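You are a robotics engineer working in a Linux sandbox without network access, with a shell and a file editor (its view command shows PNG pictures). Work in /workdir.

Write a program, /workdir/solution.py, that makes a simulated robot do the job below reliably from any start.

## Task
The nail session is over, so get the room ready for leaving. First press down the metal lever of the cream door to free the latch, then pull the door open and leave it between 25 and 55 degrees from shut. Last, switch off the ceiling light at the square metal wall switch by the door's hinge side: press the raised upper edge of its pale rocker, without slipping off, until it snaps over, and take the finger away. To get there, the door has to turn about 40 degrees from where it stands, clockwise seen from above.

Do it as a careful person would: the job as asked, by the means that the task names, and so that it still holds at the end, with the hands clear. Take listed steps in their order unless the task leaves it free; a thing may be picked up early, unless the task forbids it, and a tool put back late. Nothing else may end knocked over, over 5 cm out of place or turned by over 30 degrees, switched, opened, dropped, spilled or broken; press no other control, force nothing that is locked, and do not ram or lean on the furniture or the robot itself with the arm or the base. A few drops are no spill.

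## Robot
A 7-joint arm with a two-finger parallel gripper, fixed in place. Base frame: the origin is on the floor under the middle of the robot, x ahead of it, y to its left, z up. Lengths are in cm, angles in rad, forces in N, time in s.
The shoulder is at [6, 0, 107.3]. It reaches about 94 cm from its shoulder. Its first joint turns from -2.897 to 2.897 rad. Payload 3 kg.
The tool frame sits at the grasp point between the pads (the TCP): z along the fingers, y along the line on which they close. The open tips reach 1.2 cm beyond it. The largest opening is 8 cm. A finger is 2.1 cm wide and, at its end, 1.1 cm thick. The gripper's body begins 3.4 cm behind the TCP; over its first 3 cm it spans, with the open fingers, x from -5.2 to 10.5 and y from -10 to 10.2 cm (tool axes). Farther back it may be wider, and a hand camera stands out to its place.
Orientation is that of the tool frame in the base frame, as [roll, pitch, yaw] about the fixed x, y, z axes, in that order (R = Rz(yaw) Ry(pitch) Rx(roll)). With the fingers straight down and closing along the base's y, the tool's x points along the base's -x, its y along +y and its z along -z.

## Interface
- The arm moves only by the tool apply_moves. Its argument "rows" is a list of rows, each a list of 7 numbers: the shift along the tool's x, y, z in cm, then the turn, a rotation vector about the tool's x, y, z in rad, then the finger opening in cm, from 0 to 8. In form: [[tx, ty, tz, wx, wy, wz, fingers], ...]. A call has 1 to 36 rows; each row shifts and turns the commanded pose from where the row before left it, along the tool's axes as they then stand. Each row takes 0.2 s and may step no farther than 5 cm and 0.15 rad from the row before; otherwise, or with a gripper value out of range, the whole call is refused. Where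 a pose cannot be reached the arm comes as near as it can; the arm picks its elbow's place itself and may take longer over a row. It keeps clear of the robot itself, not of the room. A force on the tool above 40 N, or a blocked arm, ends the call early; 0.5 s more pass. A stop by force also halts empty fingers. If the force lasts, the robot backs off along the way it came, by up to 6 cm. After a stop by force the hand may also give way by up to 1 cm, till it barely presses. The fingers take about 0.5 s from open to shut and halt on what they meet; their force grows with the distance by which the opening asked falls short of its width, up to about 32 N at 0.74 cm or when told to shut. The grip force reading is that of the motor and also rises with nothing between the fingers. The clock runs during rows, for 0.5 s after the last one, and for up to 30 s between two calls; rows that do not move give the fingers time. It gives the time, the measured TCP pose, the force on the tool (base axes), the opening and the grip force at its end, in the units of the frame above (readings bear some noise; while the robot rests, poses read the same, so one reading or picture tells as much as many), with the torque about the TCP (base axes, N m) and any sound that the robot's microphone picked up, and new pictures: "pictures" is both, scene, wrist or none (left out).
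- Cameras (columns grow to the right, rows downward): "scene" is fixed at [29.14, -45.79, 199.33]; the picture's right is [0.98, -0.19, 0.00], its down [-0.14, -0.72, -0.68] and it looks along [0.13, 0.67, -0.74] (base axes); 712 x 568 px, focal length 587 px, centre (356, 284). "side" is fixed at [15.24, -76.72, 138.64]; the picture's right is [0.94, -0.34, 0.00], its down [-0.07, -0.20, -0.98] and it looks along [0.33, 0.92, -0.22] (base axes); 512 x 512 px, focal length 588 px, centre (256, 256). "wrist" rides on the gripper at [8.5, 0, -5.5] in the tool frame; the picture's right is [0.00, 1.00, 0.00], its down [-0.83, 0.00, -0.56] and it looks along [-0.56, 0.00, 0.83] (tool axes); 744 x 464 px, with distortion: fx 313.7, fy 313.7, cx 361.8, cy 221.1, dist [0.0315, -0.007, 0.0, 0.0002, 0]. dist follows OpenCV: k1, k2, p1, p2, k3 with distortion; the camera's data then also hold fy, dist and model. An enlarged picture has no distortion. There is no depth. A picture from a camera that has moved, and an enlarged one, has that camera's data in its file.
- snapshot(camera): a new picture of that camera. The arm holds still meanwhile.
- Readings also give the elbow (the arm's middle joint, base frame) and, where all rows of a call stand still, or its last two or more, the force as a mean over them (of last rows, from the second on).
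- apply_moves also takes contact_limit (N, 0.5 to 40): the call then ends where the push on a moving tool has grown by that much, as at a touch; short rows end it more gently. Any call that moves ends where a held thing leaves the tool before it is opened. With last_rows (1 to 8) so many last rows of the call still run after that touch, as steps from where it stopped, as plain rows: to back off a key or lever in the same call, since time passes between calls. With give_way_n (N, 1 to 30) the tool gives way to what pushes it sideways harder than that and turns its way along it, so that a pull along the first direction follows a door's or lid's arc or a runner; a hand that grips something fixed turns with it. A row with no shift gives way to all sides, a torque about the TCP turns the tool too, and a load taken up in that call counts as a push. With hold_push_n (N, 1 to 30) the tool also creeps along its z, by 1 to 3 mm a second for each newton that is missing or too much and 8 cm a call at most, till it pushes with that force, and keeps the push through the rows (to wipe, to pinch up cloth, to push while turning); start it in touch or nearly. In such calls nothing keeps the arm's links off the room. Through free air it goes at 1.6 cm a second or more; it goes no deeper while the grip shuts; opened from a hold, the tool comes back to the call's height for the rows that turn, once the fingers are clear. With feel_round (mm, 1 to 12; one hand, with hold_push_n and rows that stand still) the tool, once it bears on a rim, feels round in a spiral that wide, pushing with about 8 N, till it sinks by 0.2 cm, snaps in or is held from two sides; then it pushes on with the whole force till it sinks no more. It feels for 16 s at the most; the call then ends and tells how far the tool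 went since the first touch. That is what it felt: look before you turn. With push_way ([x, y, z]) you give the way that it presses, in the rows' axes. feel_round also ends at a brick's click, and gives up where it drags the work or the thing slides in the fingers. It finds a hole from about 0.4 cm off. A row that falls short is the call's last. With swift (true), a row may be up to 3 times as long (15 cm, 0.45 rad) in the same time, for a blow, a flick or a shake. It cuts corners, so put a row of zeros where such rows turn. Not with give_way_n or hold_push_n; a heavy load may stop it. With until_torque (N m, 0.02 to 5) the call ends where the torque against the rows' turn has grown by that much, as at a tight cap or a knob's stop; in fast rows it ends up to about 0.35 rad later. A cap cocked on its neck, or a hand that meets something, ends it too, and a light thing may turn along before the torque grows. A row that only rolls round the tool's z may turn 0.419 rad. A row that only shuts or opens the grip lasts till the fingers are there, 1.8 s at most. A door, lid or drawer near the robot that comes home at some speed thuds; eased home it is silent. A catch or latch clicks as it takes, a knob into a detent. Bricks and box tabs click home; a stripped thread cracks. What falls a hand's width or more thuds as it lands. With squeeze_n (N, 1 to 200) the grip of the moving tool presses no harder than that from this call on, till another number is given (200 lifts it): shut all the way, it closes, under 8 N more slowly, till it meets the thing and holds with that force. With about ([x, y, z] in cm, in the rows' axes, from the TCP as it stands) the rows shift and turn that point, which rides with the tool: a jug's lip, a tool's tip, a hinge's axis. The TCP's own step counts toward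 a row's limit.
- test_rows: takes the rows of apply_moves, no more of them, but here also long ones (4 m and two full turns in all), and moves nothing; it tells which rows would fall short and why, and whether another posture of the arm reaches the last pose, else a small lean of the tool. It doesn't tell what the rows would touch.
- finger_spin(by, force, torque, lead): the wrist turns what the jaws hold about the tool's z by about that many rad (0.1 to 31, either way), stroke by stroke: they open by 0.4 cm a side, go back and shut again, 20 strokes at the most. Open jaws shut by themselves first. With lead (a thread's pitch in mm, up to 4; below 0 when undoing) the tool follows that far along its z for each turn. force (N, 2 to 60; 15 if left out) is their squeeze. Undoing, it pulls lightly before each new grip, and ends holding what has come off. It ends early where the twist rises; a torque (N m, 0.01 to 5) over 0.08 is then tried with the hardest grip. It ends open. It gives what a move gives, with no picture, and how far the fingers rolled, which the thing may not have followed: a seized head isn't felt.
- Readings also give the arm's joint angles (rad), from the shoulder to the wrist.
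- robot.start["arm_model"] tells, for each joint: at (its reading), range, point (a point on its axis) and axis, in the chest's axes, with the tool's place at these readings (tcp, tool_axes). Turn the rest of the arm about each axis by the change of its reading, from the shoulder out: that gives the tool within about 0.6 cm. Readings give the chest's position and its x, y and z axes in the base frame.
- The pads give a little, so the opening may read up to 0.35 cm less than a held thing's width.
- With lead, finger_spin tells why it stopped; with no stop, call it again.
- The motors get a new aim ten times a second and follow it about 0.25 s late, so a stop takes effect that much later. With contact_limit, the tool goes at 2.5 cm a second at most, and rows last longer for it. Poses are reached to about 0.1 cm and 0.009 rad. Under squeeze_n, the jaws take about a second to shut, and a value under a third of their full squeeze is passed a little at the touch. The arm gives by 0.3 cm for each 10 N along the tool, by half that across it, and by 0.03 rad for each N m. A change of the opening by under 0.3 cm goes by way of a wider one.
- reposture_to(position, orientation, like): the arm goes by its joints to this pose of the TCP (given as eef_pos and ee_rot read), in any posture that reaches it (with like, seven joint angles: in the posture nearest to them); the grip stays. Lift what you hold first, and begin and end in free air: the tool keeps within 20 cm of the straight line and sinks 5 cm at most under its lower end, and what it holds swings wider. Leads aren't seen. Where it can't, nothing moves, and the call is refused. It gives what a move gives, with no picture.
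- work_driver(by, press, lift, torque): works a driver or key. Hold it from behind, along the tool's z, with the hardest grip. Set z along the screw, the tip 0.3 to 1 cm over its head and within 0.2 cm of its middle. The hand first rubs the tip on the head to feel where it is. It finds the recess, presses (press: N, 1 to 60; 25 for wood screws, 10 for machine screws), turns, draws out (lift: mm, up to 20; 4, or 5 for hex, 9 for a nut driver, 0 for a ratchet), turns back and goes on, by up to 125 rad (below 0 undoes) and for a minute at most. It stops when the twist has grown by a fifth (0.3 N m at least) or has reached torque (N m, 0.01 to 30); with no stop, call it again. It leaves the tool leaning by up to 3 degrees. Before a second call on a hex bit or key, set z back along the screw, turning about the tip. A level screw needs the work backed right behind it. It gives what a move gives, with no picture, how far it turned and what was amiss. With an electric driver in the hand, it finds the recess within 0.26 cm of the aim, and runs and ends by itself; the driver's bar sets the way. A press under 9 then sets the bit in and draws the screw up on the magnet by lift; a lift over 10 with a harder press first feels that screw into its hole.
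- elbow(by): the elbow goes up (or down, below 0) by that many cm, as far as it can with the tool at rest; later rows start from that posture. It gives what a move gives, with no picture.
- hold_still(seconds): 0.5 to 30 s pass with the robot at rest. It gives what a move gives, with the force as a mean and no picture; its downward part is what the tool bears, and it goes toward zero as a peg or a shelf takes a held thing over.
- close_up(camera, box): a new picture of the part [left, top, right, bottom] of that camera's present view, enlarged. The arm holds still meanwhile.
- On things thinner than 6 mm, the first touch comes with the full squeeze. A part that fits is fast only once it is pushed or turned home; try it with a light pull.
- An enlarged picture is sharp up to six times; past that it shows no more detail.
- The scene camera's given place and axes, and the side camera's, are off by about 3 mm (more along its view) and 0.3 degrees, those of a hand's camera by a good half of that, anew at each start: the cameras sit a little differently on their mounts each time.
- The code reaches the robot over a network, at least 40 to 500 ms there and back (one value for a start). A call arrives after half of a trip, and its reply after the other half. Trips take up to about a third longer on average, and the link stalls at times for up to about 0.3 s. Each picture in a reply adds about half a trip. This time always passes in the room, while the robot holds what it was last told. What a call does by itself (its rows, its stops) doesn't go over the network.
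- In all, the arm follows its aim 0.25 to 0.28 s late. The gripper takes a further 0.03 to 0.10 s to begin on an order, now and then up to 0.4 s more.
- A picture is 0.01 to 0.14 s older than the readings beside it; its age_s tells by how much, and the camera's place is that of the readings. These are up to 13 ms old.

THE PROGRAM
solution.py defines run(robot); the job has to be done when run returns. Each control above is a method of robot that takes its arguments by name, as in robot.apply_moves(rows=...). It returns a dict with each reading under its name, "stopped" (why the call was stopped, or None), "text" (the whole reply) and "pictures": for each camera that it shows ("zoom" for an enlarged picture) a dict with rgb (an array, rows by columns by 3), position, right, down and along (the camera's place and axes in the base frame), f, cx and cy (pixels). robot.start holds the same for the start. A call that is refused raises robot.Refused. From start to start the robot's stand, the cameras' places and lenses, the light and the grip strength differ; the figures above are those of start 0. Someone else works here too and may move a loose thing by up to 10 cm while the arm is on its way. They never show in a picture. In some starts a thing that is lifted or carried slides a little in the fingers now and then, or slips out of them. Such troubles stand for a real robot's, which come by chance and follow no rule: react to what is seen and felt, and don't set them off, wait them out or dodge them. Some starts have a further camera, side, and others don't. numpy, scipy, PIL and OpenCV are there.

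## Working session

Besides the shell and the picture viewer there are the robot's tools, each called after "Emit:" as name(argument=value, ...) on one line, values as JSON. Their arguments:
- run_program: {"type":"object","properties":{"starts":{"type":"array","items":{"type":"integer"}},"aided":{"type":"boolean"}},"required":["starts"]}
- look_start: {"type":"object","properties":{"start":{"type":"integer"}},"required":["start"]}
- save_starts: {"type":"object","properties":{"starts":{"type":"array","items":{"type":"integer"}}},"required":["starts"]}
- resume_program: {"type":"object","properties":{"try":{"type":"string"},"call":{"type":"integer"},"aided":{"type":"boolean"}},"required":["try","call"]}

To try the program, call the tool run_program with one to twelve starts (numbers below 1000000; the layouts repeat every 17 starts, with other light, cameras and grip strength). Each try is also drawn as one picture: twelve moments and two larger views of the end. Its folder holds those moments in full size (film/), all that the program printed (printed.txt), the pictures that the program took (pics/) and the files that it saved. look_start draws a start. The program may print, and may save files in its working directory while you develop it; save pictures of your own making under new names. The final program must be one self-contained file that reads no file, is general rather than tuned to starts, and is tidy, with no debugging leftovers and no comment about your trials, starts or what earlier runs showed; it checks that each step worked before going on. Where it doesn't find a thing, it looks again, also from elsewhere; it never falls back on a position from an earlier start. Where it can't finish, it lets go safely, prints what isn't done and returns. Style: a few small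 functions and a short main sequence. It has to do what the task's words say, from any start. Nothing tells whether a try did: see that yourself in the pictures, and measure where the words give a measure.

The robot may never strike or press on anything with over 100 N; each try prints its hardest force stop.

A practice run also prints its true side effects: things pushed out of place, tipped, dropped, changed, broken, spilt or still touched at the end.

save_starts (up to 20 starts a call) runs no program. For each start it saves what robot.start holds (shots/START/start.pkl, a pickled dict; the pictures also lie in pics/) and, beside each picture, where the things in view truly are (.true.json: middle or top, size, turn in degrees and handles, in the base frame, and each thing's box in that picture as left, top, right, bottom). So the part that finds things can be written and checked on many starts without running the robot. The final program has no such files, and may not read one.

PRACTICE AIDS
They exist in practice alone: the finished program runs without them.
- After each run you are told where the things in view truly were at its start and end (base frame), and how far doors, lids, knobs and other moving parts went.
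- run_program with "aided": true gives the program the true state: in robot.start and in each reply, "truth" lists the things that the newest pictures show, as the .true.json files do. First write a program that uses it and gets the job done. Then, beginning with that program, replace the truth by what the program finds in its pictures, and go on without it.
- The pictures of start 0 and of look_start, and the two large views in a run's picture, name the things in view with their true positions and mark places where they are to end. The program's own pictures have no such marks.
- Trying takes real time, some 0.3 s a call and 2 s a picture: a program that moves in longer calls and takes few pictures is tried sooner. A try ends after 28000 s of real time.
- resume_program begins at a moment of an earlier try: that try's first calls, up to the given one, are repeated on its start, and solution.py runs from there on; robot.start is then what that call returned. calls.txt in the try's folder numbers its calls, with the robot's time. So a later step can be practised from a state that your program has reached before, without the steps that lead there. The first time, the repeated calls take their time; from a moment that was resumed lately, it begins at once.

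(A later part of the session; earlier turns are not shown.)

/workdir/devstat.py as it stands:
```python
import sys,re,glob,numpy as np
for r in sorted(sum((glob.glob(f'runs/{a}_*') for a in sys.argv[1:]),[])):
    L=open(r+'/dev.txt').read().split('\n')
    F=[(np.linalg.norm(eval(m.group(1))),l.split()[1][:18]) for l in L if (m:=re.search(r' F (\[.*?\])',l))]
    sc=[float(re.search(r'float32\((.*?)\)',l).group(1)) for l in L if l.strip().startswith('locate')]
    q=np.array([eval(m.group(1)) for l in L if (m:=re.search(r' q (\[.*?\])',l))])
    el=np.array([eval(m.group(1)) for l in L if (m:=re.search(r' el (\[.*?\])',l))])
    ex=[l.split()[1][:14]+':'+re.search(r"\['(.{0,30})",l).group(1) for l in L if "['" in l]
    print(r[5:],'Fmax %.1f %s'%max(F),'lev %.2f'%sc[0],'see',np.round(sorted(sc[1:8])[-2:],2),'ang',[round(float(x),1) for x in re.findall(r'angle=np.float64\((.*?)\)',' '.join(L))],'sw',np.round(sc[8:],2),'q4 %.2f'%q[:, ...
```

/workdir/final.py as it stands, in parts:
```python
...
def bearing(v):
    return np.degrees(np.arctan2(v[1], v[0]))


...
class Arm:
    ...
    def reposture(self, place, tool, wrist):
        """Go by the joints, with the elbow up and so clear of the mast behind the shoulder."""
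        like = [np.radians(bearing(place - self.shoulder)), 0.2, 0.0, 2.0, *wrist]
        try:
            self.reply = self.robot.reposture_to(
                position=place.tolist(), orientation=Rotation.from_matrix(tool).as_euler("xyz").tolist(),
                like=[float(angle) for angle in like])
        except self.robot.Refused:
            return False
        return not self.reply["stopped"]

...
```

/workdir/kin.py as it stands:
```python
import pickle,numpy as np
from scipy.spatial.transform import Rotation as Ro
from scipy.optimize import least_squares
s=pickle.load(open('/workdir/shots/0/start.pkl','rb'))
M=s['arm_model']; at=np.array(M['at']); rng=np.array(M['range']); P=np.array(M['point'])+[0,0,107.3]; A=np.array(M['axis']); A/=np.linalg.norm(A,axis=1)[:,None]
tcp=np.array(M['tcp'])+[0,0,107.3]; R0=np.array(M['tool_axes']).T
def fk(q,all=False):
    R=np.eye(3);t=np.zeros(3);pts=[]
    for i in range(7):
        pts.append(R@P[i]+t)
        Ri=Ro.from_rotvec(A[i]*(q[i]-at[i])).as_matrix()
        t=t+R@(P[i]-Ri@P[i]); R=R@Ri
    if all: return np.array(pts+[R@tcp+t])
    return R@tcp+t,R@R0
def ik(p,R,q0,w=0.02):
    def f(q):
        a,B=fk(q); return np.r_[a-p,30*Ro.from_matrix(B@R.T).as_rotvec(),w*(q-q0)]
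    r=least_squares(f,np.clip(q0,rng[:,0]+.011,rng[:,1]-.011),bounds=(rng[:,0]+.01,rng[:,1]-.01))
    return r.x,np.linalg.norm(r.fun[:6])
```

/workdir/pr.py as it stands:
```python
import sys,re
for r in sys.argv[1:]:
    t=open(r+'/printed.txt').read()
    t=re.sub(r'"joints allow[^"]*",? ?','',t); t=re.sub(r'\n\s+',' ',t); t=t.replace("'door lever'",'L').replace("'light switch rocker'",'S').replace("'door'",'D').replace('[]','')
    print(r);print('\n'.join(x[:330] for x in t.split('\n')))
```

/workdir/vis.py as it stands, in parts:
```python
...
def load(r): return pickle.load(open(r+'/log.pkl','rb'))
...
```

Emit:
run_program(starts=[20001,20002,20003,20004,20005,20006,20007,20008,20009,20010,20011,20012])

```text
start 20001: the program ran to its end; ended at 107 s after 57 calls; force stops 0; side effects: none; picture: runs/012_start20001/film.png
truly, at the start (base frame, cm): door lever middle [96.2, 20.0, 102.1], turned to -0.0 degrees (shut 0.0, open 40.0); door middle [75.8, 40.4, 99.9], turned to 0.0 degrees (shut 0.0, open 100.0); light switch rocker middle [27.1, 83.7, 119.3], turned to 7.0 degrees (shut -7.0, open 7.0)
truly, at the end (base frame, cm): door lever middle [57.0, -0.8, 102.1], turned to -0.0 degrees (shut 0.0, open 40.0); door middle [53.5, 27.8, 99.9], turned to 38.1 degrees (shut 0.0, open 100.0); light switch rocker middle [27.1, 83.7, 119.3], turned to -7.0 degrees (shut -7.0, open 7.0)
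truly, parts that move: door lever turns from 0 (shut) to 40 (open) degrees: -0 at the start, -0 to 35.4 on the way, -0 at the end; door turns from 0 (shut) to 100 (open) degrees: 0 at the start, 0 to 38.1 on the way, 38.1 at the end; light switch rocker turns from -7 (shut) to 7 (open) degrees: 7 at the start, -7 to 7 on the way, -7 at the end
Done: the door stands at 38 degrees and the light is off.

start 20002: the program ran to its end; ended at 107 s after 57 calls; force stops 0; side effects: none; picture: runs/012_start20002/film.png
truly, at the start (base frame, cm): door lever middle [99.7, 16.5, 102.1], turned to -0.0 degrees (shut 0.0, open 40.0); door middle [79.3, 36.9, 99.9], turned to 0.0 degrees (shut 0.0, open 100.0); light switch rocker middle [30.7, 80.2, 119.3], turned to 7.0 degrees (shut -7.0, open 7.0)
truly, at the end (base frame, cm): door lever middle [60.7, -4.3, 102.1], turned to -0.0 degrees (shut 0.0, open 40.0); door middle [57.1, 24.3, 99.9], turned to 37.9 degrees (shut 0.0, open 100.0); light switch rocker middle [30.7, 80.2, 119.3], turned to -7.0 degrees (shut -7.0, open 7.0)
truly, parts that move: door lever turns from 0 (shut) to 40 (open) degrees: -0 at the start, -0 to 35.6 on the way, -0 at the end; door turns from 0 (shut) to 100 (open) degrees: 0 at the start, 0 to 37.9 on the way, 37.9 at the end; light switch rocker turns from -7 (shut) to 7 (open) degrees: 7 at the start, -7 to 7 on the way, -7 at the end
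Done: the door stands at 38 degrees and the light is off.

start 20003: the program ran to its end; ended at 125 s after 57 calls; force stops 0; side effects: none; picture: runs/012_start20003/film.png
truly, at the start (base frame, cm): door lever middle [92.7, 16.5, 102.1], turned to -0.0 degrees (shut 0.0, open 40.0); door middle [72.3, 36.9, 99.9], turned to 0.0 degrees (shut 0.0, open 100.0); light switch rocker middle [23.6, 80.2, 119.3], turned to 7.0 degrees (shut -7.0, open 7.0)
truly, at the end (base frame, cm): door lever middle [53.5, -4.3, 102.1], turned to -0.0 degrees (shut 0.0, open 40.0); door middle [50.0, 24.3, 99.9], turned to 38.0 degrees (shut 0.0, open 100.0); light switch rocker middle [23.6, 80.2, 119.3], turned to -7.0 degrees (shut -7.0, open 7.0)
truly, parts that move: door lever turns from 0 (shut) to 40 (open) degrees: -0 at the start, -0 to 35.8 on the way, -0 at the end; door turns from 0 (shut) to 100 (open) degrees: 0 at the start, 0 to 38.1 on the way, 38 at the end; light switch rocker turns from -7 (shut) to 7 (open) degrees: 7 at the start, -7 to 7 on the way, -7 at the end
Done: the door stands at 38 degrees and the light is off.

start 20004: the program ran to its end; ended at 110 s after 57 calls; force stops 0; side effects: none; picture: runs/012_start20004/film.png
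truly, at the start (base frame, cm): door lever middle [92.7, 16.5, 102.1], turned to -0.0 degrees (shut 0.0, open 40.0); door middle [72.3, 36.9, 99.9], turned to 0.0 degrees (shut 0.0, open 100.0); light switch rocker middle [23.6, 80.2, 119.3], turned to 7.0 degrees (shut -7.0, open 7.0)
truly, at the end (base frame, cm): door lever middle [53.4, -4.3, 102.1], turned to -0.0 degrees (shut 0.0, open 40.0); door middle [50.0, 24.3, 99.9], turned to 38.1 degrees (shut 0.0, open 100.0); light switch rocker middle [23.6, 80.2, 119.3], turned to -7.0 degrees (shut -7.0, open 7.0)
truly, parts that move: door lever turns from 0 (shut) to 40 (open) degrees: -0 at the start, -0 to 35.4 on the way, -0 at the end; door turns from 0 (shut) to 100 (open) degrees: 0 at the start, 0 to 38.1 on the way, 38.1 at the end; light switch rocker turns from -7 (shut) to 7 (open) degrees: 7 at the start, -7 to 7 on the way, -7 at the end
Done: the door stands at 38 degrees and the light is off.

start 20005: the program ran to its end; ended at 112 s after 57 calls; force stops 0; side effects: none; picture: runs/012_start20005/film.png
truly, at the start (base frame, cm): door lever middle [92.7, 16.5, 102.1], turned to -0.0 degrees (shut 0.0, open 40.0); door middle [72.3, 36.9, 99.9], turned to 0.0 degrees (shut 0.0, open 100.0); light switch rocker middle [23.6, 80.2, 119.3], turned to 7.0 degrees (shut -7.0, open 7.0)
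truly, at the end (base frame, cm): door lever middle [53.5, -4.3, 102.1], turned to -0.0 degrees (shut 0.0, open 40.0); door middle [50.0, 24.3, 99.9], turned to 38.0 degrees (shut 0.0, open 100.0); light switch rocker middle [23.6, 80.2, 119.3], turned to -7.0 degrees (shut -7.0, open 7.0)
truly, parts that move: door lever turns from 0 (shut) to 40 (open) degrees: -0 at the start, -0 to 35.5 on the way, -0 at the end; door turns from 0 (shut) to 100 (open) degrees: 0 at the start, 0 to 38 on the way, 38 at the end; light switch rocker turns from -7 (shut) to 7 (open) degrees: 7 at the start, -7 to 7 on the way, -7 at the end
Done: the door stands at 38 degrees and the light is off.

start 20006: the program ran to its end; ended at 100 s after 57 calls; force stops 0; side effects: none; picture: runs/012_start20006/film.png
truly, at the start (base frame, cm): door lever middle [92.7, 16.5, 102.1], turned to -0.0 degrees (shut 0.0, open 40.0); door middle [72.3, 36.9, 99.9], turned to 0.0 degrees (shut 0.0, open 100.0); light switch rocker middle [23.6, 80.2, 119.3], turned to 7.0 degrees (shut -7.0, open 7.0)
truly, at the end (base frame, cm): door lever middle [53.2, -4.4, 102.1], turned to -0.0 degrees (shut 0.0, open 40.0); door middle [49.8, 24.3, 99.9], turned to 38.3 degrees (shut 0.0, open 100.0); light switch rocker middle [23.6, 80.2, 119.3], turned to -7.0 degrees (shut -7.0, open 7.0)
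truly, parts that move: door lever turns from 0 (shut) to 40 (open) degrees: -0 at the start, -0 to 35.7 on the way, -0 at the end; door turns from 0 (shut) to 100 (open) degrees: 0 at the start, 0 to 38.3 on the way, 38.3 at the end; light switch rocker turns from -7 (shut) to 7 (open) degrees: 7 at the start, -7 to 7 on the way, -7 at the end
Done: the door stands at 38 degrees and the light is off.

start 20007: the program ran to its end; ended at 102 s after 57 calls; force stops 0; side effects: none; picture: runs/012_start20007/film.png
truly, at the start (base frame, cm): door lever middle [92.7, 16.5, 102.1], turned to -0.0 degrees (shut 0.0, open 40.0); door middle [72.3, 36.9, 99.9], turned to 0.0 degrees (shut 0.0, open 100.0); light switch rocker middle [23.6, 80.2, 119.3], turned to 7.0 degrees (shut -7.0, open 7.0)
truly, at the end (base frame, cm): door lever middle [53.3, -4.4, 102.1], turned to -0.0 degrees (shut 0.0, open 40.0); door middle [49.9, 24.3, 99.9], turned to 38.2 degrees (shut 0.0, open 100.0); light switch rocker middle [23.6, 80.2, 119.3], turned to -7.0 degrees (shut -7.0, open 7.0)
truly, parts that move: door lever turns from 0 (shut) to 40 (open) degrees: -0 at the start, -0 to 35.6 on the way, -0 at the end; door turns from 0 (shut) to 100 (open) degrees: 0 at the start, 0 to 38.2 on the way, 38.2 at the end; light switch rocker turns from -7 (shut) to 7 (open) degrees: 7 at the start, -7 to 7 on the way, -7 at the end
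Done: the door stands at 38 degrees and the light is off.

start 20008: the program ran to its end; ended at 114 s after 57 calls; force stops 0; side effects: none; picture: runs/012_start20008/film.png
truly, at the start (base frame, cm): door lever middle [92.7, 16.5, 102.1], turned to -0.0 degrees (shut 0.0, open 40.0); door middle [72.3, 36.9, 99.9], turned to 0.0 degrees (shut 0.0, open 100.0); light switch rocker middle [23.6, 80.2, 119.3], turned to 7.0 degrees (shut -7.0, open 7.0)
truly, at the end (base frame, cm): door lever middle [53.5, -4.3, 102.1], turned to -0.0 degrees (shut 0.0, open 40.0); door middle [50.0, 24.3, 99.9], turned to 38.1 degrees (shut 0.0, open 100.0); light switch rocker middle [23.6, 80.2, 119.3], turned to -7.0 degrees (shut -7.0, open 7.0)
truly, parts that move: door lever turns from 0 (shut) to 40 (open) degrees: -0 at the start, -0 to 36 on the way, -0 at the end; door turns from 0 (shut) to 100 (open) degrees: 0 at the start, 0 to 38.1 on the way, 38.1 at the end; light switch rocker turns from -7 (shut) to 7 (open) degrees: 7 at the start, -7 to 7 on the way, -7 at the end
Done: the door stands at 38 degrees and the light is off.

start 20009: the program ran to its end; ended at 115 s after 57 calls; force stops 0; side effects: none; picture: runs/012_start20009/film.png
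truly, at the start (base frame, cm): door lever middle [96.2, 20.0, 102.1], turned to -0.0 degrees (shut 0.0, open 40.0); door middle [75.8, 40.4, 99.9], turned to 0.0 degrees (shut 0.0, open 100.0); light switch rocker middle [27.1, 83.7, 119.3], turned to 7.0 degrees (shut -7.0, open 7.0)
truly, at the end (base frame, cm): door lever middle [57.2, -0.8, 102.1], turned to -0.0 degrees (shut 0.0, open 40.0); door middle [53.6, 27.9, 99.9], turned to 37.9 degrees (shut 0.0, open 100.0); light switch rocker middle [27.1, 83.7, 119.3], turned to -7.0 degrees (shut -7.0, open 7.0)
truly, parts that move: door lever turns from 0 (shut) to 40 (open) degrees: -0 at the start, -0 to 36.4 on the way, -0 at the end; door turns from 0 (shut) to 100 (open) degrees: 0 at the start, 0 to 38 on the way, 37.9 at the end; light switch rocker turns from -7 (shut) to 7 (open) degrees: 7 at the start, -7 to 7 on the way, -7 at the end
Done: the door stands at 38 degrees and the light is off.

start 20010: the program ran to its end; ended at 119 s after 57 calls; force stops 0; side effects: none; picture: runs/012_start20010/film.png
truly, at the start (base frame, cm): door lever middle [99.7, 16.5, 102.1], turned to -0.0 degrees (shut 0.0, open 40.0); door middle [79.3, 36.9, 99.9], turned to 0.0 degrees (shut 0.0, open 100.0); light switch rocker middle [30.7, 80.2, 119.3], turned to 7.0 degrees (shut -7.0, open 7.0)
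truly, at the end (base frame, cm): door lever middle [60.7, -4.3, 102.1], turned to -0.0 degrees (shut 0.0, open 40.0); door middle [57.2, 24.3, 99.9], turned to 37.9 degrees (shut 0.0, open 100.0); light switch rocker middle [30.7, 80.2, 119.3], turned to -7.0 degrees (shut -7.0, open 7.0)
truly, parts that move: door lever turns from 0 (shut) to 40 (open) degrees: -0 at the start, -0 to 35.5 on the way, -0 at the end; door turns from 0 (shut) to 100 (open) degrees: 0 at the start, 0 to 37.9 on the way, 37.9 at the end; light switch rocker turns from -7 (shut) to 7 (open) degrees: 7 at the start, -7 to 7 on the way, -7 at the end
Done: the door stands at 38 degrees and the light is off.

start 20011: the program ran to its end; ended at 119 s after 57 calls; force stops 0; side effects: none; picture: runs/012_start20011/film.png
truly, at the start (base frame, cm): door lever middle [92.7, 16.5, 102.1], turned to -0.0 degrees (shut 0.0, open 40.0); door middle [72.3, 36.9, 99.9], turned to 0.0 degrees (shut 0.0, open 100.0); light switch rocker middle [23.6, 80.2, 119.3], turned to 7.0 degrees (shut -7.0, open 7.0)
truly, at the end (base frame, cm): door lever middle [53.4, -4.4, 102.1], turned to -0.0 degrees (shut 0.0, open 40.0); door middle [49.9, 24.3, 99.9], turned to 38.1 degrees (shut 0.0, open 100.0); light switch rocker middle [23.6, 80.2, 119.3], turned to -7.0 degrees (shut -7.0, open 7.0)
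truly, parts that move: door lever turns from 0 (shut) to 40 (open) degrees: -0 at the start, -0 to 35.3 on the way, -0 at the end; door turns from 0 (shut) to 100 (open) degrees: 0 at the start, 0 to 38.1 on the way, 38.1 at the end; light switch rocker turns from -7 (shut) to 7 (open) degrees: 7 at the start, -7 to 7 on the way, -7 at the end
Done: the door stands at 38 degrees and the light is off.

start 20012: the program ran to its end; ended at 106 s after 57 calls; force stops 0; side effects: none; picture: runs/012_start20012/film.png
truly, at the start (base frame, cm): door lever middle [96.2, 20.0, 102.1], turned to -0.0 degrees (shut 0.0, open 40.0); door middle [75.8, 40.4, 99.9], turned to 0.0 degrees (shut 0.0, open 100.0); light switch rocker middle [27.1, 83.7, 119.3], turned to 7.0 degrees (shut -7.0, open 7.0)
truly, at the end (base frame, cm): door lever middle [56.8, -0.8, 102.1], turned to -0.0 degrees (shut 0.0, open 40.0); door middle [53.4, 27.8, 99.9], turned to 38.2 degrees (shut 0.0, open 100.0); light switch rocker middle [27.1, 83.7, 119.3], turned to -7.0 degrees (shut -7.0, open 7.0)
truly, parts that move: door lever turns from 0 (shut) to 40 (open) degrees: -0 at the start, -0 to 35.6 on the way, -0 at the end; door turns from 0 (shut) to 100 (open) degrees: 0 at the start, 0 to 38.3 on the way, 38.2 at the end; light switch rocker turns from -7 (shut) to 7 (open) degrees: 7 at the start, -7 to 7 on the way, -7 at the end
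Done: the door stands at 38 degrees and the light is off.
```

```bash
cd /workdir && python devstat.py 012 | sed 's/"move<press_roc:heard: click.*row"/click/'
```

```text
012_start20001 Fmax 3.9 move<shift<swing<o lev 0.57 see [0.43 0.56] ang [37.9] sw [0.59 0.48 0.62] q4 2.86 mast 22 None 0 [click]
012_start20002 Fmax 10.7 arc<swing<open_doo lev 0.56 see [0.43 0.56] ang [37.6] sw [0.59 0.46 0.59] q4 2.83 mast 14 None 0 ["arc<turn_lever:heard: thud']", click]
012_start20003 Fmax 8.6 arc<swing<open_doo lev 0.56 see [0.4  0.52] ang [37.8] sw [0.58 0.45 0.59] q4 2.97 mast 22 None 0 [click]
012_start20004 Fmax 8.6 arc<swing<open_doo lev 0.58 see [0.41 0.54] ang [37.7] sw [0.59 0.48 0.63] q4 2.96 mast 22 None 0 [click]
012_start20005 Fmax 9.2 arc<swing<open_doo lev 0.57 see [0.42 0.56] ang [37.7] sw [0.61 0.48 0.63] q4 2.97 mast 22 None 0 [click]
012_start20006 Fmax 7.8 arc<swing<open_doo lev 0.57 see [0.44 0.56] ang [38.0] sw [0.6  0.47 0.6 ] q4 2.97 mast 22 None 0 [click]
012_start20007 Fmax 8.3 arc<swing<open_doo lev 0.57 see [0.44 0.55] ang [38.0] sw [0.59 0.48 0.62] q4 2.98 mast 22 None 0 [click]
012_start20008 Fmax 5.9 arc<turn_lever<unl lev 0.55 see [0.43 0.53] ang [37.8] sw [0.57 0.47 0.6 ] q4 2.97 mast 22 None 0 [click]
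012_start20009 Fmax 10.3 arc<swing<open_doo lev 0.56 see [0.42 0.53] ang [37.9] sw [0.6  0.47 0.63] q4 2.89 mast 19 None 0 [click]
012_start20010 Fmax 8.4 arc<turn_lever<unl lev 0.55 see [0.43 0.54] ang [37.6] sw [0.59 0.47 0.59] q4 2.85 mast 13 None 0 [click]
012_start20011 Fmax 6.0 arc<swing<open_doo lev 0.57 see [0.43 0.56] ang [37.8] sw [0.58 0.46 0.6 ] q4 2.97 mast 22 None 0 [click]
012_start20012 Fmax 6.0 arc<swing<open_doo lev 0.56 see [0.43 0.57] ang [38.0] sw [0.6  0.47 0.61] q4 2.86 mast 22 None 0 [click]
```

```bash
cd /workdir && for s in 20010 20002 20009 20004; do echo == $s; grep -E "^(2[789]|3[0-9]|40) " runs/012_start$s/dev.txt | sed 's/ F \[[^]]*\] o [0-9.]*//' | cut -c1-150; done
```

```text
== 20010
27 move<shift<swing<open_door 64.4 [59.28, 0.18, 102.25] q [-0.51, -0.14, 0.51, 2.49, 2.21, 0.45, -0.81] el [10.0, 2.0, 140.0] 
28 arc<swing<open_door 68.1 [52.2, -0.48, 102.26] q [-0.52, -0.39, 0.54, 2.71, 2.34, 0.46, -0.78] el [4.0, 7.0, 139.0] 
29 move<shift<swing<open_door 69.1 [52.2, -0.48, 102.26] q [-0.52, -0.39, 0.54, 2.71, 2.34, 0.46, -0.78] el [4.0, 7.0, 139.0] 
30 grip<back_off<open_door 70.7 [52.23, -0.45, 102.31] q [-0.51, -0.38, 0.54, 2.71, 2.35, 0.46, -0.77] el [4.0, 7.0, 139.0] 
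31 move<shift<back_off<open_door 72.3 [48.03, -1.64, 104.76] q [-0.41, -0.59, 0.43, 2.84, 2.16, 0.46, -0.56] el [-3.0, 8.0, 138.0] 
32 grip<back_off<open_door 73.9 [48.01, -1.73, 104.77] q [-0.41, -0.59, 0.43, 2.84, 2.16, 0.46, -0.56] el [-3.0, 8.0, 138.0] 
33 move<close_views<see_door<w 75.5 [48.47, -5.91, 114.41] q [-0.37, -0.73, 0.23, 2.79, 1.62, 0.46, -0.11] el [-8.0, 8.0, 136.0] 
35 move<close_views<see_door<w 77.2 [48.2, -5.94, 110.67] q [-0.37, -0.68, 0.24, 2.82, 1.8, 0.45, -0.32] el [-6.0, 7.0, 137.0] 
37 leave_door 86.6 [30.17, 34.77, 110.3] q [0.27, -0.84, 0.62, 2.85, 1.86, 0.78, -0.21] el [-14.0, -0.0, 133.0] 
38 reposture<wall_views<find_rocker 90.6 [24.73, 42.22, 132.0] q [1.3, -0.63, -0.05, 2.27, -0.41, 0.9, 0.63] el [3.0, -12.0, 138.0] 
40 reposture<pinpoint<find_rocker 94.1 [17.43, 64.31, 131.31] q [1.34, -0.1, 0.14, 1.94, -1.56, 0.68, 0.18] el [6.0, 5.0, 139.0] 
== 20002
27 move<shift<swing<open_door 59.2 [59.67, -0.19, 102.01] q [-0.5, -0.12, 0.49, 2.48, 2.24, 0.46, -0.86] el [11.0, 2.0, 140.0] 
28 arc<swing<open_door 62.7 [52.77, -0.87, 102.02] q [-0.52, -0.36, 0.53, 2.69, 2.37, 0.46, -0.82] el [4.0, 6.0, 139.0] 
29 move<shift<swing<open_door 63.5 [52.74, -0.87, 102.02] q [-0.52, -0.36, 0.53, 2.69, 2.37, 0.46, -0.82] el [4.0, 6.0, 139.0] 
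30 grip<back_off<open_door 65.0 [52.74, -0.87, 102.02] q [-0.52, -0.36, 0.53, 2.69, 2.37, 0.46, -0.81] el [4.0, 6.0, 139.0] 
31 move<shift<back_off<open_door 66.5 [48.49, -1.99, 104.48] q [-0.42, -0.56, 0.42, 2.83, 2.19, 0.46, -0.61] el [-2.0, 7.0, 138.0] 
32 grip<back_off<open_door 67.9 [48.5, -1.99, 104.48] q [-0.42, -0.56, 0.43, 2.83, 2.19, 0.46, -0.61] el [-2.0, 7.0, 138.0] 
33 move<close_views<see_door<w 69.4 [49.0, -5.8, 114.59] q [-0.38, -0.72, 0.25, 2.77, 1.63, 0.46, -0.12] el [-7.0, 7.0, 136.0] 
35 move<close_views<see_door<w 70.8 [49.07, -5.89, 110.21] q [-0.39, -0.63, 0.26, 2.79, 1.85, 0.46, -0.36] el [-4.0, 7.0, 137.0] 
37 leave_door 79.3 [30.81, 35.51, 110.49] q [0.25, -0.81, 0.65, 2.82, 1.89, 0.76, -0.23] el [-13.0, 0.0, 134.0] 
38 reposture<wall_views<find_rocker 83.3 [25.23, 42.42, 132.03] q [1.3, -0.62, -0.05, 2.26, -0.41, 0.9, 0.62] el [3.0, -11.0, 138.0] 
40 reposture<pinpoint<find_rocker 86.6 [18.02, 64.03, 131.31] q [1.32, -0.11, 0.15, 1.95, -1.56, 0.67, 0.17] el [6.0, 5.0, 140.0] 
== 20009
27 move<shift<swing<open_door 63.6 [56.35, 3.46, 102.03] q [-0.08, -0.19, 0.17, 2.55, 2.38, 0.37, -0.96] el [8.0, 1.0, 140.0] 
28 arc<swing<open_door 67.4 [49.13, 2.75, 102.03] q [-0.1, -0.42, 0.22, 2.75, 2.58, 0.32, -1.04] el [1.0, 2.0, 140.0] 
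29 move<shift<swing<open_door 68.4 [49.17, 2.75, 102.02] q [-0.1, -0.42, 0.22, 2.75, 2.58, 0.32, -1.04] el [1.0, 2.0, 139.0] 
30 grip<back_off<open_door 70.0 [49.18, 2.76, 102.02] q [-0.1, -0.41, 0.21, 2.75, 2.58, 0.31, -1.03] el [1.0, 2.0, 140.0] 
31 move<shift<back_off<open_door 71.5 [44.94, 1.85, 104.54] q [0.02, -0.63, 0.13, 2.86, 2.44, 0.21, -0.86] el [-6.0, 1.0, 138.0] 
32 grip<back_off<open_door 73.5 [44.98, 1.82, 104.51] q [0.02, -0.62, 0.13, 2.86, 2.44, 0.21, -0.87] el [-6.0, 1.0, 138.0] 
33 move<close_views<see_door<w 75.4 [45.32, -2.84, 114.32] q [0.71, -0.92, -0.49, 2.75, 1.88, -0.32, -0.6] el [-7.0, -17.0, 132.0] 
35 move<close_views<see_door<w 77.0 [45.32, -2.7, 110.58] q [0.34, -0.78, -0.25, 2.83, 1.97, -0.0, -0.59] el [-9.0, -7.0, 135.0] 
37 leave_door 83.4 [26.65, 33.64, 110.68] q [1.07, -0.78, 0.07, 2.89, 1.8, 0.22, -0.29] el [-2.0, -14.0, 136.0] 
38 reposture<wall_views<find_rocker 87.4 [21.54, 45.48, 131.96] q [1.34, -0.56, 0.0, 2.21, -0.44, 0.92, 0.73] el [4.0, -10.0, 139.0] 
40 reposture<pinpoint<find_rocker 90.9 [14.71, 68.42, 131.25] q [1.39, 0.02, 0.17, 1.81, -1.54, 0.75, 0.15] el [6.0, 9.0, 139.0] 
== 20004
27 move<shift<swing<open_door 60.4 [52.8, -0.2, 101.85] q [0.1, -0.3, -0.1, 2.67, 2.26, 0.39, -0.95] el [5.0, -1.0, 140.0] 
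28 arc<swing<open_door 64.0 [45.82, -0.93, 101.87] q [0.07, -0.54, -0.07, 2.86, 2.44, 0.3, -1.05] el [-3.0, -1.0, 139.0] 
29 move<shift<swing<open_door 64.9 [45.82, -0.93, 101.87] q [0.07, -0.53, -0.07, 2.86, 2.44, 0.29, -1.05] el [-3.0, -1.0, 139.0] 
30 grip<back_off<open_door 67.2 [45.82, -0.94, 101.84] q [0.08, -0.54, -0.08, 2.86, 2.44, 0.3, -1.04] el [-3.0, -1.0, 139.0] 
31 move<shift<back_off<open_door 68.7 [41.53, -2.06, 104.22] q [0.19, -0.8, -0.18, 2.96, 2.26, 0.14, -0.89] el [-10.0, -5.0, 135.0] 
32 grip<back_off<open_door 70.2 [41.53, -2.07, 104.24] q [0.18, -0.79, -0.17, 2.96, 2.28, 0.14, -0.9] el [-10.0, -4.0, 135.0] 
33 move<close_views<see_door<w 71.8 [42.05, -5.7, 114.2] q [0.73, -1.1, -0.57, 2.74, 2.08, -0.45, -0.93] el [-9.0, -20.0, 128.0] 
35 move<close_views<see_door<w 73.6 [42.02, -6.11, 110.08] q [0.58, -1.02, -0.56, 2.84, 2.01, -0.26, -0.85] el [-11.0, -16.0, 130.0] 
37 leave_door 80.3 [24.58, 31.52, 109.96] q [1.76, -1.0, -0.55, 2.82, 2.1, -0.24, -0.95] el [15.0, -21.0, 130.0] 
38 reposture<wall_views<find_rocker 84.6 [18.19, 42.59, 132.01] q [1.32, -0.67, 0.07, 2.28, -0.41, 0.97, 0.75] el [2.0, -13.0, 138.0] 
40 reposture<pinpoint<find_rocker 87.9 [11.4, 64.88, 130.88] q [1.44, -0.08, 0.18, 1.93, -1.53, 0.82, 0.19] el [5.0, 6.0, 140.0] 
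```

View /workdir/runs/012_start20010/film.png

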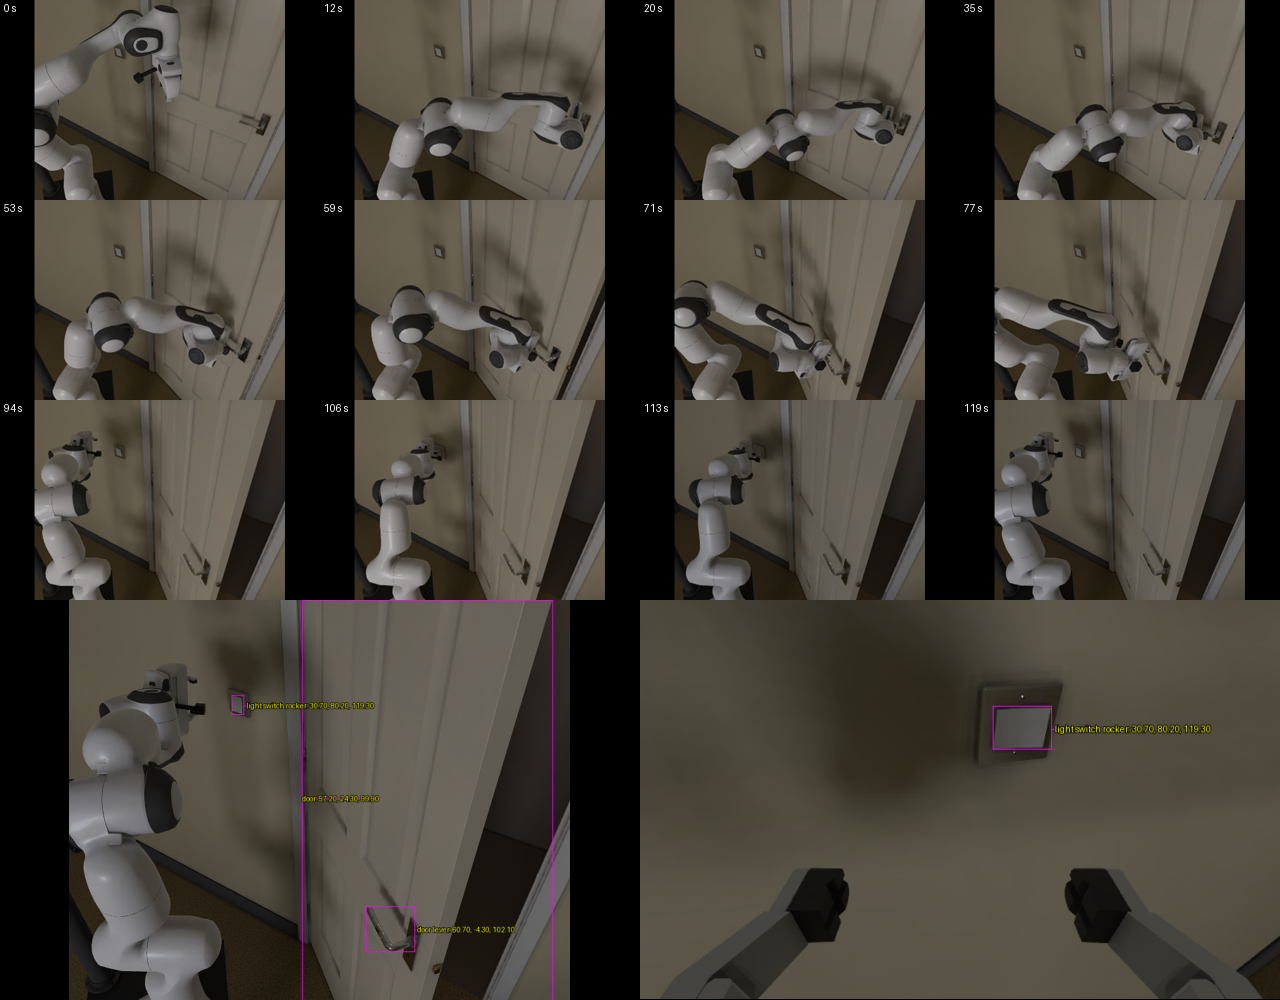

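```bash
cd /workdir && grep -E "^([5-9]|1[0-9]|2[0-6]) " runs/012_start20010/dev.txt | sed 's/ F \[[^]]*\] o [0-9.]*//' | cut -c1-140; python pr.py runs/003_start0 | cut -c1-300 | head -30; cat plan3.py | head -40; python - <<'EOF'
import pickle
s=pickle.load(open('/workdir/shots/0/start.pkl','rb')); print([k for k in s]); print(s['text'][:900]); print({k:v for k,v in s['arm_model'].items() if k not in('point','axis','range','at')})
EOF
```

```text
5 reposture<pinpoint<find_door<w 10.8 [82.27, 1.14, 117.25] q [-0.28, 0.41, 0.19, 1.52, 1.13, 0.9, -0.07] el [26.0, -4.0, 133.0] 
6 move<close_views<pinpoint 11.8 [82.24, 1.15, 117.39] q [-0.28, 0.4, 0.19, 1.52, 1.13, 0.9, -0.07] el [26.0, -4.0, 133.0] 
8 move<close_views<pinpoint 14.2 [86.12, 0.29, 101.08] q [-0.28, 0.7, 0.22, 1.43, 1.22, 0.81, -0.3] el [32.0, -6.0, 126.0] 
10 move<take_lever<open_door 16.8 [87.95, 11.4, 104.9] q [-0.12, 0.7, 0.24, 1.36, 1.18, 0.67, -0.15] el [32.0, -1.0, 126.0] 
11 move<take_lever<open_door 19.6 [90.83, 14.45, 102.48] q [-0.05, 0.85, 0.23, 1.18, 1.13, 0.65, -0.09] el [35.0, 0.0, 122.0] 
12 grip<take_lever<open_door 21.2 [90.74, 14.34, 102.2] q [-0.06, 0.85, 0.23, 1.18, 1.13, 0.65, -0.1] el [35.0, 0.0, 122.0] 
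13 move<shift<take_lever<open_door 22.2 [90.74, 14.34, 102.2] q [-0.06, 0.85, 0.23, 1.18, 1.13, 0.65, -0.1] el [35.0, 0.0, 122.0] 
14 arc<turn_lever<unlatch<open_door 26.8 [91.84, 13.27, 97.07] q [-0.08, 0.95, 0.42, 1.19, 1.33, 0.18, -0.96] el [36.0, 1.0, 120.0] 
15 arc<swing<unlatch<open_door 30.4 [86.47, 9.26, 97.1] q [-0.28, 0.82, 0.6, 1.4, 1.86, 0.06, -1.53] el [34.0, -3.0, 124.0] 
16 move<shift<swing<unlatch 31.4 [86.47, 9.25, 97.09] q [-0.28, 0.82, 0.6, 1.4, 1.86, 0.06, -1.53] el [34.0, -3.0, 124.0] 
17 arc<turn_lever<unlatch<open_door 34.8 [85.61, 10.32, 100.53] q [-0.26, 0.69, 0.48, 1.55, 1.3, 0.31, -0.51] el [32.0, -3.0, 127.0] 
18 arc<turn_lever<unlatch<open_door 38.3 [85.51, 10.36, 101.43] q [-0.26, 0.67, 0.46, 1.55, 1.26, 0.39, -0.38] el [31.0, -3.0, 127.0] 
19 arc<turn_lever<unlatch<open_door 45.0 [85.42, 10.33, 102.21] q [-0.27, 0.66, 0.45, 1.54, 1.23, 0.47, -0.26] el [31.0, -3.0, 128.0] 
20 arc<swing<open_door 48.7 [79.26, 6.67, 102.2] q [-0.4, 0.47, 0.52, 1.81, 1.51, 0.39, -0.47] el [26.0, -4.0, 132.0] 
21 move<shift<swing<open_door 49.7 [79.3, 6.69, 102.21] q [-0.39, 0.47, 0.52, 1.81, 1.5, 0.39, -0.46] el [26.0, -4.0, 132.0] 
22 arc<swing<open_door 53.3 [73.03, 3.81, 102.22] q [-0.48, 0.29, 0.54, 2.04, 1.8, 0.4, -0.66] el [22.0, -3.0, 136.0] 
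23 move<shift<swing<open_door 55.0 [73.03, 3.82, 102.22] q [-0.48, 0.29, 0.54, 2.04, 1.79, 0.4, -0.66] el [22.0, -4.0, 136.0] 
24 arc<swing<open_door 58.7 [66.26, 1.62, 102.21] q [-0.51, 0.08, 0.53, 2.26, 2.03, 0.42, -0.77] el [16.0, -1.0, 138.0] 
25 move<shift<swing<open_door 59.7 [66.27, 1.62, 102.21] q [-0.51, 0.08, 0.53, 2.26, 2.03, 0.42, -0.77] el [16.0, -1.0, 138.0] 
26 arc<swing<open_door 63.4 [59.28, 0.18, 102.25] q [-0.51, -0.14, 0.51, 2.49, 2.21, 0.45, -0.81] el [10.0, 2.0, 140.0] 
runs/003_start0
{L: {'name': L, 'centre': [96.2, 20.0, 102.1], 'handles': [[88.5, 16.7, 102.2]], 'moves': 'turns', 'axis': [-0.71, -0.71, 0.0], 'pivot': [97.6, 15.8, 102.0], 'now': -0.0, 'shut_open': [0.0, 40.0]}, D: {'name': D, 'centre': [75.8, 40.4, 99.9], 'handles': [[89.4, 15.6, 97.8]], 'moves': 'turns', 'axis'
[ 0.71 -0.71  0.  ] [-0.71 -0.71  0.  ]
over t 4.8 [11.08, 31.22, 130.02] F [-0.1, 0.2, -0.8] T [-0.04, -0.02, 0.01] o 8.0 0.1 q [ 1.18 -1.11  0.27  2.54 -0.14  1.11  0.62]   [(L, -0.0), (D, 0.0), (S, 7.0)]
over t 7.4 [32.27, 9.84, 129.91] F [-0.7, 0.1, 0.0] T [-0.03, -0.01, -0.04] o 8.0 0.1 q [ 1.09 -1.43 -0.39  2.59 -0.47  1.24  0.08]   [(L, -0.0), (D, 0.0), (S, 7.0)]
look1 t 11.3 [68.76, 5.33, 117.37] F [-0.6, 1.1, 0.3] T [-0.03, -0.01, 0.03] o 8.0 0.1 q [ 1.63 -0.97 -1.43  2.19 -0.11  0.33  0.66]   [(L, -0.0), (D, 0.0), (S, 7.0)]
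look2 t 13.0 [77.9, 7.46, 110.4] F [0.1, -0.3, 0.0] T [0.03, 0.0, 0.03] o 8.0 0.0 q [ 2.   -1.07 -1.7   1.9  -0.16  0.31  0.58]   [(L, -0.0), (D, 0.0), (S, 7.0)]
look3 t 14.5 [80.67, 10.37, 100.14] F [0.5, -0.5, 0.7] T [0.01, 0.0, 0.01] o 8.0 0.1 q [ 2.17 -1.22 -1.85  1.82 -0.19  0.19  0.48]   [(L, -0.0), (D, 0.0), (S, 7.0)]
pre t 15.9 [84.05, 12.25, 105.12] F [0.4, -0.1, -0.5] T [0.01, 0.0, -0.01] o 4.99 0.2 q [ 2.29 -1.15 -1.85  1.66 -0.16  0.28  0.55]   [(L, -0.0), (D, 0.0), (S, 7.0)]
at t 19.7 [87.83, 17.56, 102.19] F [1.0, 0.3, 0.0] T [-0.03, 0.0, 0.0] o 4.99 0.0 q [ 2.5  -1.23 -1.93  1.44 -0.16  0.28  0.54]   [(L, -0.0), (D, 0.0), (S, 7.0)]
grip t 21.6 [87.81, 17.54, 102.17] F [-0.8, -0.4, 0.8] T [-0.4, -0.26, 0.2] o 1.71 32.5 q [ 2.5  -1.23 -1.93  1.44 -0.17  0.28  0.53]  ['mean force: [-0.67, -0.36, 0.04]', ] [(L, -0.0), (D, 0.0), (S, 7.0)]
lev5 t 22.7 [87.77, 17.47, 101.95] F [0.1, -1.1, 5.5] T [-0.4, -0.12, 0.31] o 1.62 32.1 q [ 2.51 -1.22 -1.95  1.46 -0.2   0.24  0.5 ]   [(L, 1.6), (D, 0.1), (S, 7.0)]
lev10 t 23.9 [87.86, 17.48, 101.25] F [0.4, -0.5, 8.1] T [-0.45, -0.22, 0.32] o 1.61 32.0 q [ 2.52 -1.21 -1.98  1.47 -0.24  0.18  0.46]   [(L, 6.5), (D, 0.0), (S, 7.0)]
lev15 t 25.1 [87.91, 17.42, 100.57] F [-1.8, 0.4, 7.4] T [-0.49, -0.02, 0.27] o 1.61 31.6 q [ 2.53 -1.2  -2.01  1.48 -0.28  0.13  0.43]   [(L, 11.3), (D, 0.0), (S, 7.0)]
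lev20 t 26.2 [88.04, 17.33, 99.87] F [-1.8, -0.6, 6.8] T [-0.48, -0.06, 0.18] o 1.61 32.4 q [ 2.55 -1.2  -2.05  1.49 -0.31  0.08  0.4 ]   [(L, 16.4), (D, -0.0), (S, 7.0)]
lev25 t 27.7 [88.18, 17.19, 99.19] F [-4.4, 1.3, 7.3] T [-0.57, -0.05, 0.25] o 1.61 32.2 q [ 2.57 -1.19 -2.08  1.49 -0.35  0.03  0.37]   [(L, 21.3), (D, -0.0), (S, 7.0)]
lev30 t 28.8 [88.4, 16.99, 98.55] F [-6.6, 0.8, 6.6] T [-0.4, -0.36, 0.2] o 1.61 32.1 q [ 2.59 -1.18 -2.12  1.49 -0.38 -0.03  0.34]   [(L, 26.4), (D, -0.0), (S, 7.0)]
lev35 t 30.1 [88.63, 16.75, 97.93] F [-4.9, 1.3, 6.3] T [-0.44, -0.22, 0.05] o 1.61 32.5 q [ 2.62 -1.18 -2.16  1.48 -0.41 -0.08  0.31]   [(L, 31.3), (D, -0.0), (S, 7.0)]
door1 t 31.6 [87.84, 16.09, 97.89] F [-4.2, 3.3, 7.8] T [-0.44, -0.18, 0.12] o 1.61 32.1 q [ 2.6  -1.15 -2.18  1.53 -0.4  -0.12  0.33]   [(L, 31.5), (D, 0.9), (S, 7.0)]
door2 t 33.1 [86.93, 15.39, 97.95] F [-2.8, 2.4, 7.7] T [-0.41, -0.15, 0.04] o 1.61 31.8 q [ 2.58 -1.11 -2.2   1.59 -0.39 -0.16  0.35]   [(L, 31.2), (D, 1.9), (S, 7.0)]
door4 t 35.0 [85.08, 13.98, 97.95] F [-1.7, 3.4, 8.1] T [-0.4, -0.29, 0.19] o 1.61 31.8 q [ 2.54 -1.05 -2.22  1.69 -0.36 -0.24  0.37]   [(L, 31.1), (D, 4.0), (S, 7.0)]
door7 t 37.6 [82.33, 12.05, 97.96] F [-1.0, 2.5, 8.3] T [-0.45, -0.17, 0.05] o 1.61 32.1 q [ 2.51 -0.95 -2.26  1.84 -0.31 -0.34  0.4 ]   [(L, 31.0), (D, 6.9), (S, 7.0)]
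up t 40.0 [81.55, 12.85, 102.14] F [0.3, -0.1, -0.9] T [-0.69, -0.64, 0.07] o 1.67 31.7 q [ 2.27 -1.1  -1.91  1.83 -0.17  0.03  0.6 ]  ['heard: thud'] [(L, -0.0), (D, 7.0), (S, 7.0)]
door15 t 42.6 [73.63, 8.41, 102.15] F [-1.5, 0.6, 0.0] T [-0.6, -0.34, 0.23] o 1.67 31.1 q [ 2.03 -0.96 -1.85  2.2  -0.12 -0.23  0.66]   [(L, -0.0), (D, 15.1), (S, 7.0)]
door25 t 45.5 [63.17, 4.57, 102.15] F [-0.7, 0.7, 1.9] T [-0.58, 0.1, 0.47] o 1.71 31.7 q [ 1.76 -0.77 -1.75  2.59 -0.15 -0.5   0.84]   [(L, -0.0), (D, 25.1), (S, 7.0)]
door32 t 47.2 [59.53, 3.68, 102.14] F [0.3, -1.5, 0.0] T [-0.68, -0.31, 0.01] o 1.69 32.5 q [ 1.64 -0.73 -1.67  2.72 -0.09 -0.58  0.84]  ['out of reach, approached as far as the arm can: row 4 (row 4: joint 6 at its end (1 is at the shoulder); short by 0.6 cm and 0.017 rad)', ] [(L, -0.0), (D, 28.5)
door37 t 48.4 [58.95, 3.58, 102.14] F [-0.2, -1.3, -0.3] T [-0.69, -0.36, 0.0] o 1.68 32.0 q [ 1.62 -0.72 -1.65  2.73 -0.09 -0.58  0.84]  ['out of reach, approached as far as the arm can: row 1 (row 1: joint 6 at its end (1 is at the shoulder); short by 0.6 cm and 0.017 rad)', ] [(L, -0.0), (D, 29.0
grip t 50.2 [58.98, 3.7, 102.13] F [-0.1, -0.2, 0.1] T [0.01, 0.02, 0.01] o 4.99 0.1 q [ 1.62 -0.74 -1.65  2.73 -0.08 -0.57  0.85]  ['mean force: [0.16, -0.52, 0.02]', ] [(L, -0.0), (D, 29.0), (S, 7.0)]
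back t 52.0 [55.71, 2.11, 103.82] F [0.7, 0.3, -0.1] T [0.01, 0.06, -0.03] o 4.99 0.0 q [ 1.38 -0.74 -1.49  2.83 -0.11 -0.52  0.87]   [(L, -0.0), (D, 29.0), (S, 7.0)]
lift t 54.4 [52.68, 1.61, 121.77] F [-0.7, -0.8, -0.4] T [0.0, 0.02, -0.03] o 4.99 0.0 q [ 0.71 -0.83 -0.69  2.76  0.01  0.02  1.09]   [(L, -0.0), (D, 29.0), (S, 7.0)]
from kin import *
from base import rot,frame,UP
np.set_printoptions(precision=2,suppress=True,linewidth=200)
n=np.array([-1,-1,0])/2**.5; u=np.cross(UP,n)
def near(p,R,like):
    def f(q):
        a,B=fk(q); return np.r_[a-p,30*Ro.from_matrix(B@R.T).as_rotvec(),.05*(q-like)]
    r=least_squares(f,np.clip(like,rng[:,0]+.011,rng[:,1]-.011),bounds=(rng[:,0]+.01,rng[:,1]-.01))
    q=r.x;m=np.minimum(q-rng[:,0],rng[:,1]-q);P=fk(q,1)
    print('  ',p,q,f'e{np.linalg.norm(r.fun[:6]):.2f} j{m.argmin()+1}:{m.min():.2f} elbow',P[3],'mast',round(min(np.linalg.norm(P[k,:2]-[-16,17.7]) for k in (2,3)),1))
    return q
az=lambda p:np.arctan2(p[1],p[0]-6)
for H,sw in [([46.4,66.5],[27.2,83.8]),([49.9,62.9],[30.8,80.3]),([42.9,62.9],[23.7,80.3])]:
    H=np.r_[H,102.];sw=np.r_[sw,119.3]
    D=-n@H
    print('survey')
    for s in (-25,10,45):
        p=u*(s+4.2)-n*(D-30)+UP*130; near(p,rot(u,-50)@frame(-n,-UP),np.array([az(p),0,0,2,0,1,0]))
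    print('lever')
    Rg=rot(u,-28)@rot(UP,8)@frame(-n,-u); g=H+64*u+5.4*n
    for p in (g+n*20+UP*14,g+n*12+UP*0,g):
        near(p,Rg,np.array([az(p)-.3,0.3,0,2,2,.7,-1]))
    print('switch')
    for d,dz,pi in ((25,5,35),(15,-4,12),(15,5,45),(10,1,12),(1.5,1,12)):
        p=sw+n*d+UP*dz
        near(p,rot(u,-pi)@frame(-n,-UP),np.array([az(p)+.2,0.3,0,2,-1,.7,1]))
['stopped', 'text', 'clock', 'eef_pos', 'ee_rot', 'wrist_force', 'torque', 'opening', 'grip_force', 'joint angles', 'elbow', 'chest position', 'chest axes', 'pictures', 'arm_model']
clock: 0.0
eef_pos: [44.53, -6.81, 130.97]
ee_rot: [-3.141, 0.0, 3.142]
wrist_force: [-0.1, 0.4, -0.7]
torque: [0.02, -0.01, -0.02]
opening: 8.0
grip_force: 0.0
joint angles: [-0.047, -0.471, -0.089, 1.929, -0.04, 1.682, -0.133]
elbow: [-0.85, -0.6, 139.24]
chest position: [0.01, -0.0, 107.31]
chest axes: [[1.0, 0.0, 0.0], [0.0, 1.0, 0.0], [0.0, 0.0, 1.0]]
{'slides': [False, False, False, False, False, False, False], 'tcp': [44.53, -6.81, 23.66], 'tool_axes': [[-1.0, -0.0003, 0.0002], [-0.0003, 1.0, 0.0004], [-0.0002, 0.0004, -1.0]]}
```

```bash
cd /workdir && grep -h "^5 reposture" runs/007_*/dev.txt runs/012_*/dev.txt | sed 's/ F \[[^]]*\] o [0-9.]*//; s/reposture<pinpoint<find_door<w [0-9.]*//' | sort -k2 | cut -c1-110; cp final.py final_v1.py; python - <<'EOF'
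s=open('final.py').read()
s=s.replace("like = [np.radians(bearing(place - self.shoulder)), 0.2, 0.0, 2.0, *wrist]","like = [np.radians(bearing(place - self.shoulder)) + 0.25, 0.2, -0.35, 2.0, *wrist]")
open('try_bias.py','w').write(s)
EOF
cat try_bias.py dev_tail.py > solution.py
```

```text
5  [75.39, 0.91, 117.76] q [0.15, 0.19, -0.33, 1.8, 1.31, 0.99, -0.18] el [20.0, -1.0, 137.0] 
5  [75.48, 0.9, 117.62] q [0.13, 0.2, -0.3, 1.8, 1.3, 0.98, -0.18] el [20.0, -0.0, 137.0] 
5  [75.6, 1.07, 117.37] q [0.18, 0.2, -0.35, 1.8, 1.32, 0.99, -0.19] el [20.0, -0.0, 137.0] 
5  [75.62, 0.9, 117.46] q [0.16, 0.2, -0.33, 1.79, 1.31, 0.99, -0.19] el [20.0, -0.0, 137.0] 
5  [75.62, 1.13, 117.4] q [0.19, 0.2, -0.36, 1.8, 1.32, 0.98, -0.19] el [20.0, -1.0, 137.0] 
5  [75.66, 1.54, 117.11] q [0.2, 0.21, -0.36, 1.8, 1.33, 0.98, -0.2] el [20.0, 0.0, 137.0] 
5  [75.71, 1.31, 117.29] q [0.15, 0.21, -0.33, 1.78, 1.31, 1.0, -0.2] el [20.0, -1.0, 137.0] 
5  [75.74, 1.25, 117.18] q [0.09, 0.2, -0.26, 1.8, 1.3, 0.96, -0.19] el [20.0, -1.0, 137.0] 
5  [75.83, 1.43, 117.63] q [0.2, 0.21, -0.38, 1.78, 1.31, 0.99, -0.18] el [20.0, -0.0, 137.0] 
5  [75.86, 1.23, 117.41] q [0.16, 0.21, -0.33, 1.78, 1.31, 0.99, -0.18] el [20.0, -0.0, 136.0] 
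5  [75.88, 1.41, 117.12] q [0.16, 0.21, -0.32, 1.79, 1.32, 0.98, -0.2] el [20.0, -1.0, 137.0] 
5  [76.0, 1.64, 117.42] q [0.16, 0.21, -0.32, 1.78, 1.31, 0.98, -0.19] el [21.0, -0.0, 137.0] 
5  [76.11, 1.29, 117.07] q [0.14, 0.22, -0.32, 1.78, 1.31, 0.99, -0.19] el [21.0, -0.0, 136.0] 
5  [78.7, 4.49, 117.79] q [0.17, 0.28, -0.29, 1.69, 1.31, 0.95, -0.14] el [23.0, 0.0, 136.0] 
5  [78.91, 4.73, 117.31] q [0.16, 0.3, -0.27, 1.68, 1.32, 0.95, -0.14] el [23.0, 0.0, 135.0] 
5  [79.11, 5.09, 117.39] q [0.16, 0.29, -0.26, 1.68, 1.32, 0.92, -0.13] el [23.0, 1.0, 135.0] 
5  [79.13, 4.49, 117.15] q [0.16, 0.3, -0.27, 1.67, 1.31, 0.95, -0.14] el [23.0, 1.0, 135.0] 
5  [79.42, 4.87, 117.41] q [0.04, 0.3, -0.13, 1.66, 1.28, 0.91, -0.12] el [23.0, -1.0, 135.0] 
5  [79.42, 5.11, 117.16] q [0.04, 0.3, -0.12, 1.67, 1.28, 0.91, -0.12] el [23.0, -0.0, 135.0] 
5  [82.27, 1.14, 117.25] q [-0.28, 0.41, 0.19, 1.52, 1.13, 0.9, -0.07] el [26.0, -4.0, 133.0] 
5  [82.72, 1.24, 117.47] q [-0.27, 0.42, 0.18, 1.5, 1.12, 0.91, -0.05] el [26.0, -4.0, 133.0] 
5  [82.88, 1.29, 117.61] q [-0.26, 0.42, 0.17, 1.49, 1.13, 0.92, -0.05] el [26.0, -4.0, 133.0] 
5  [83.11, 1.33, 117.44] q [-0.26, 0.43, 0.18, 1.48, 1.12, 0.91, -0.04] el [26.0, -4.0, 132.0] 
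5  [83.96, 1.51, 116.88] q [-0.34, 0.48, 0.29, 1.44, 1.07, 0.89, -0.04] el [27.0, -5.0, 132.0] 
```

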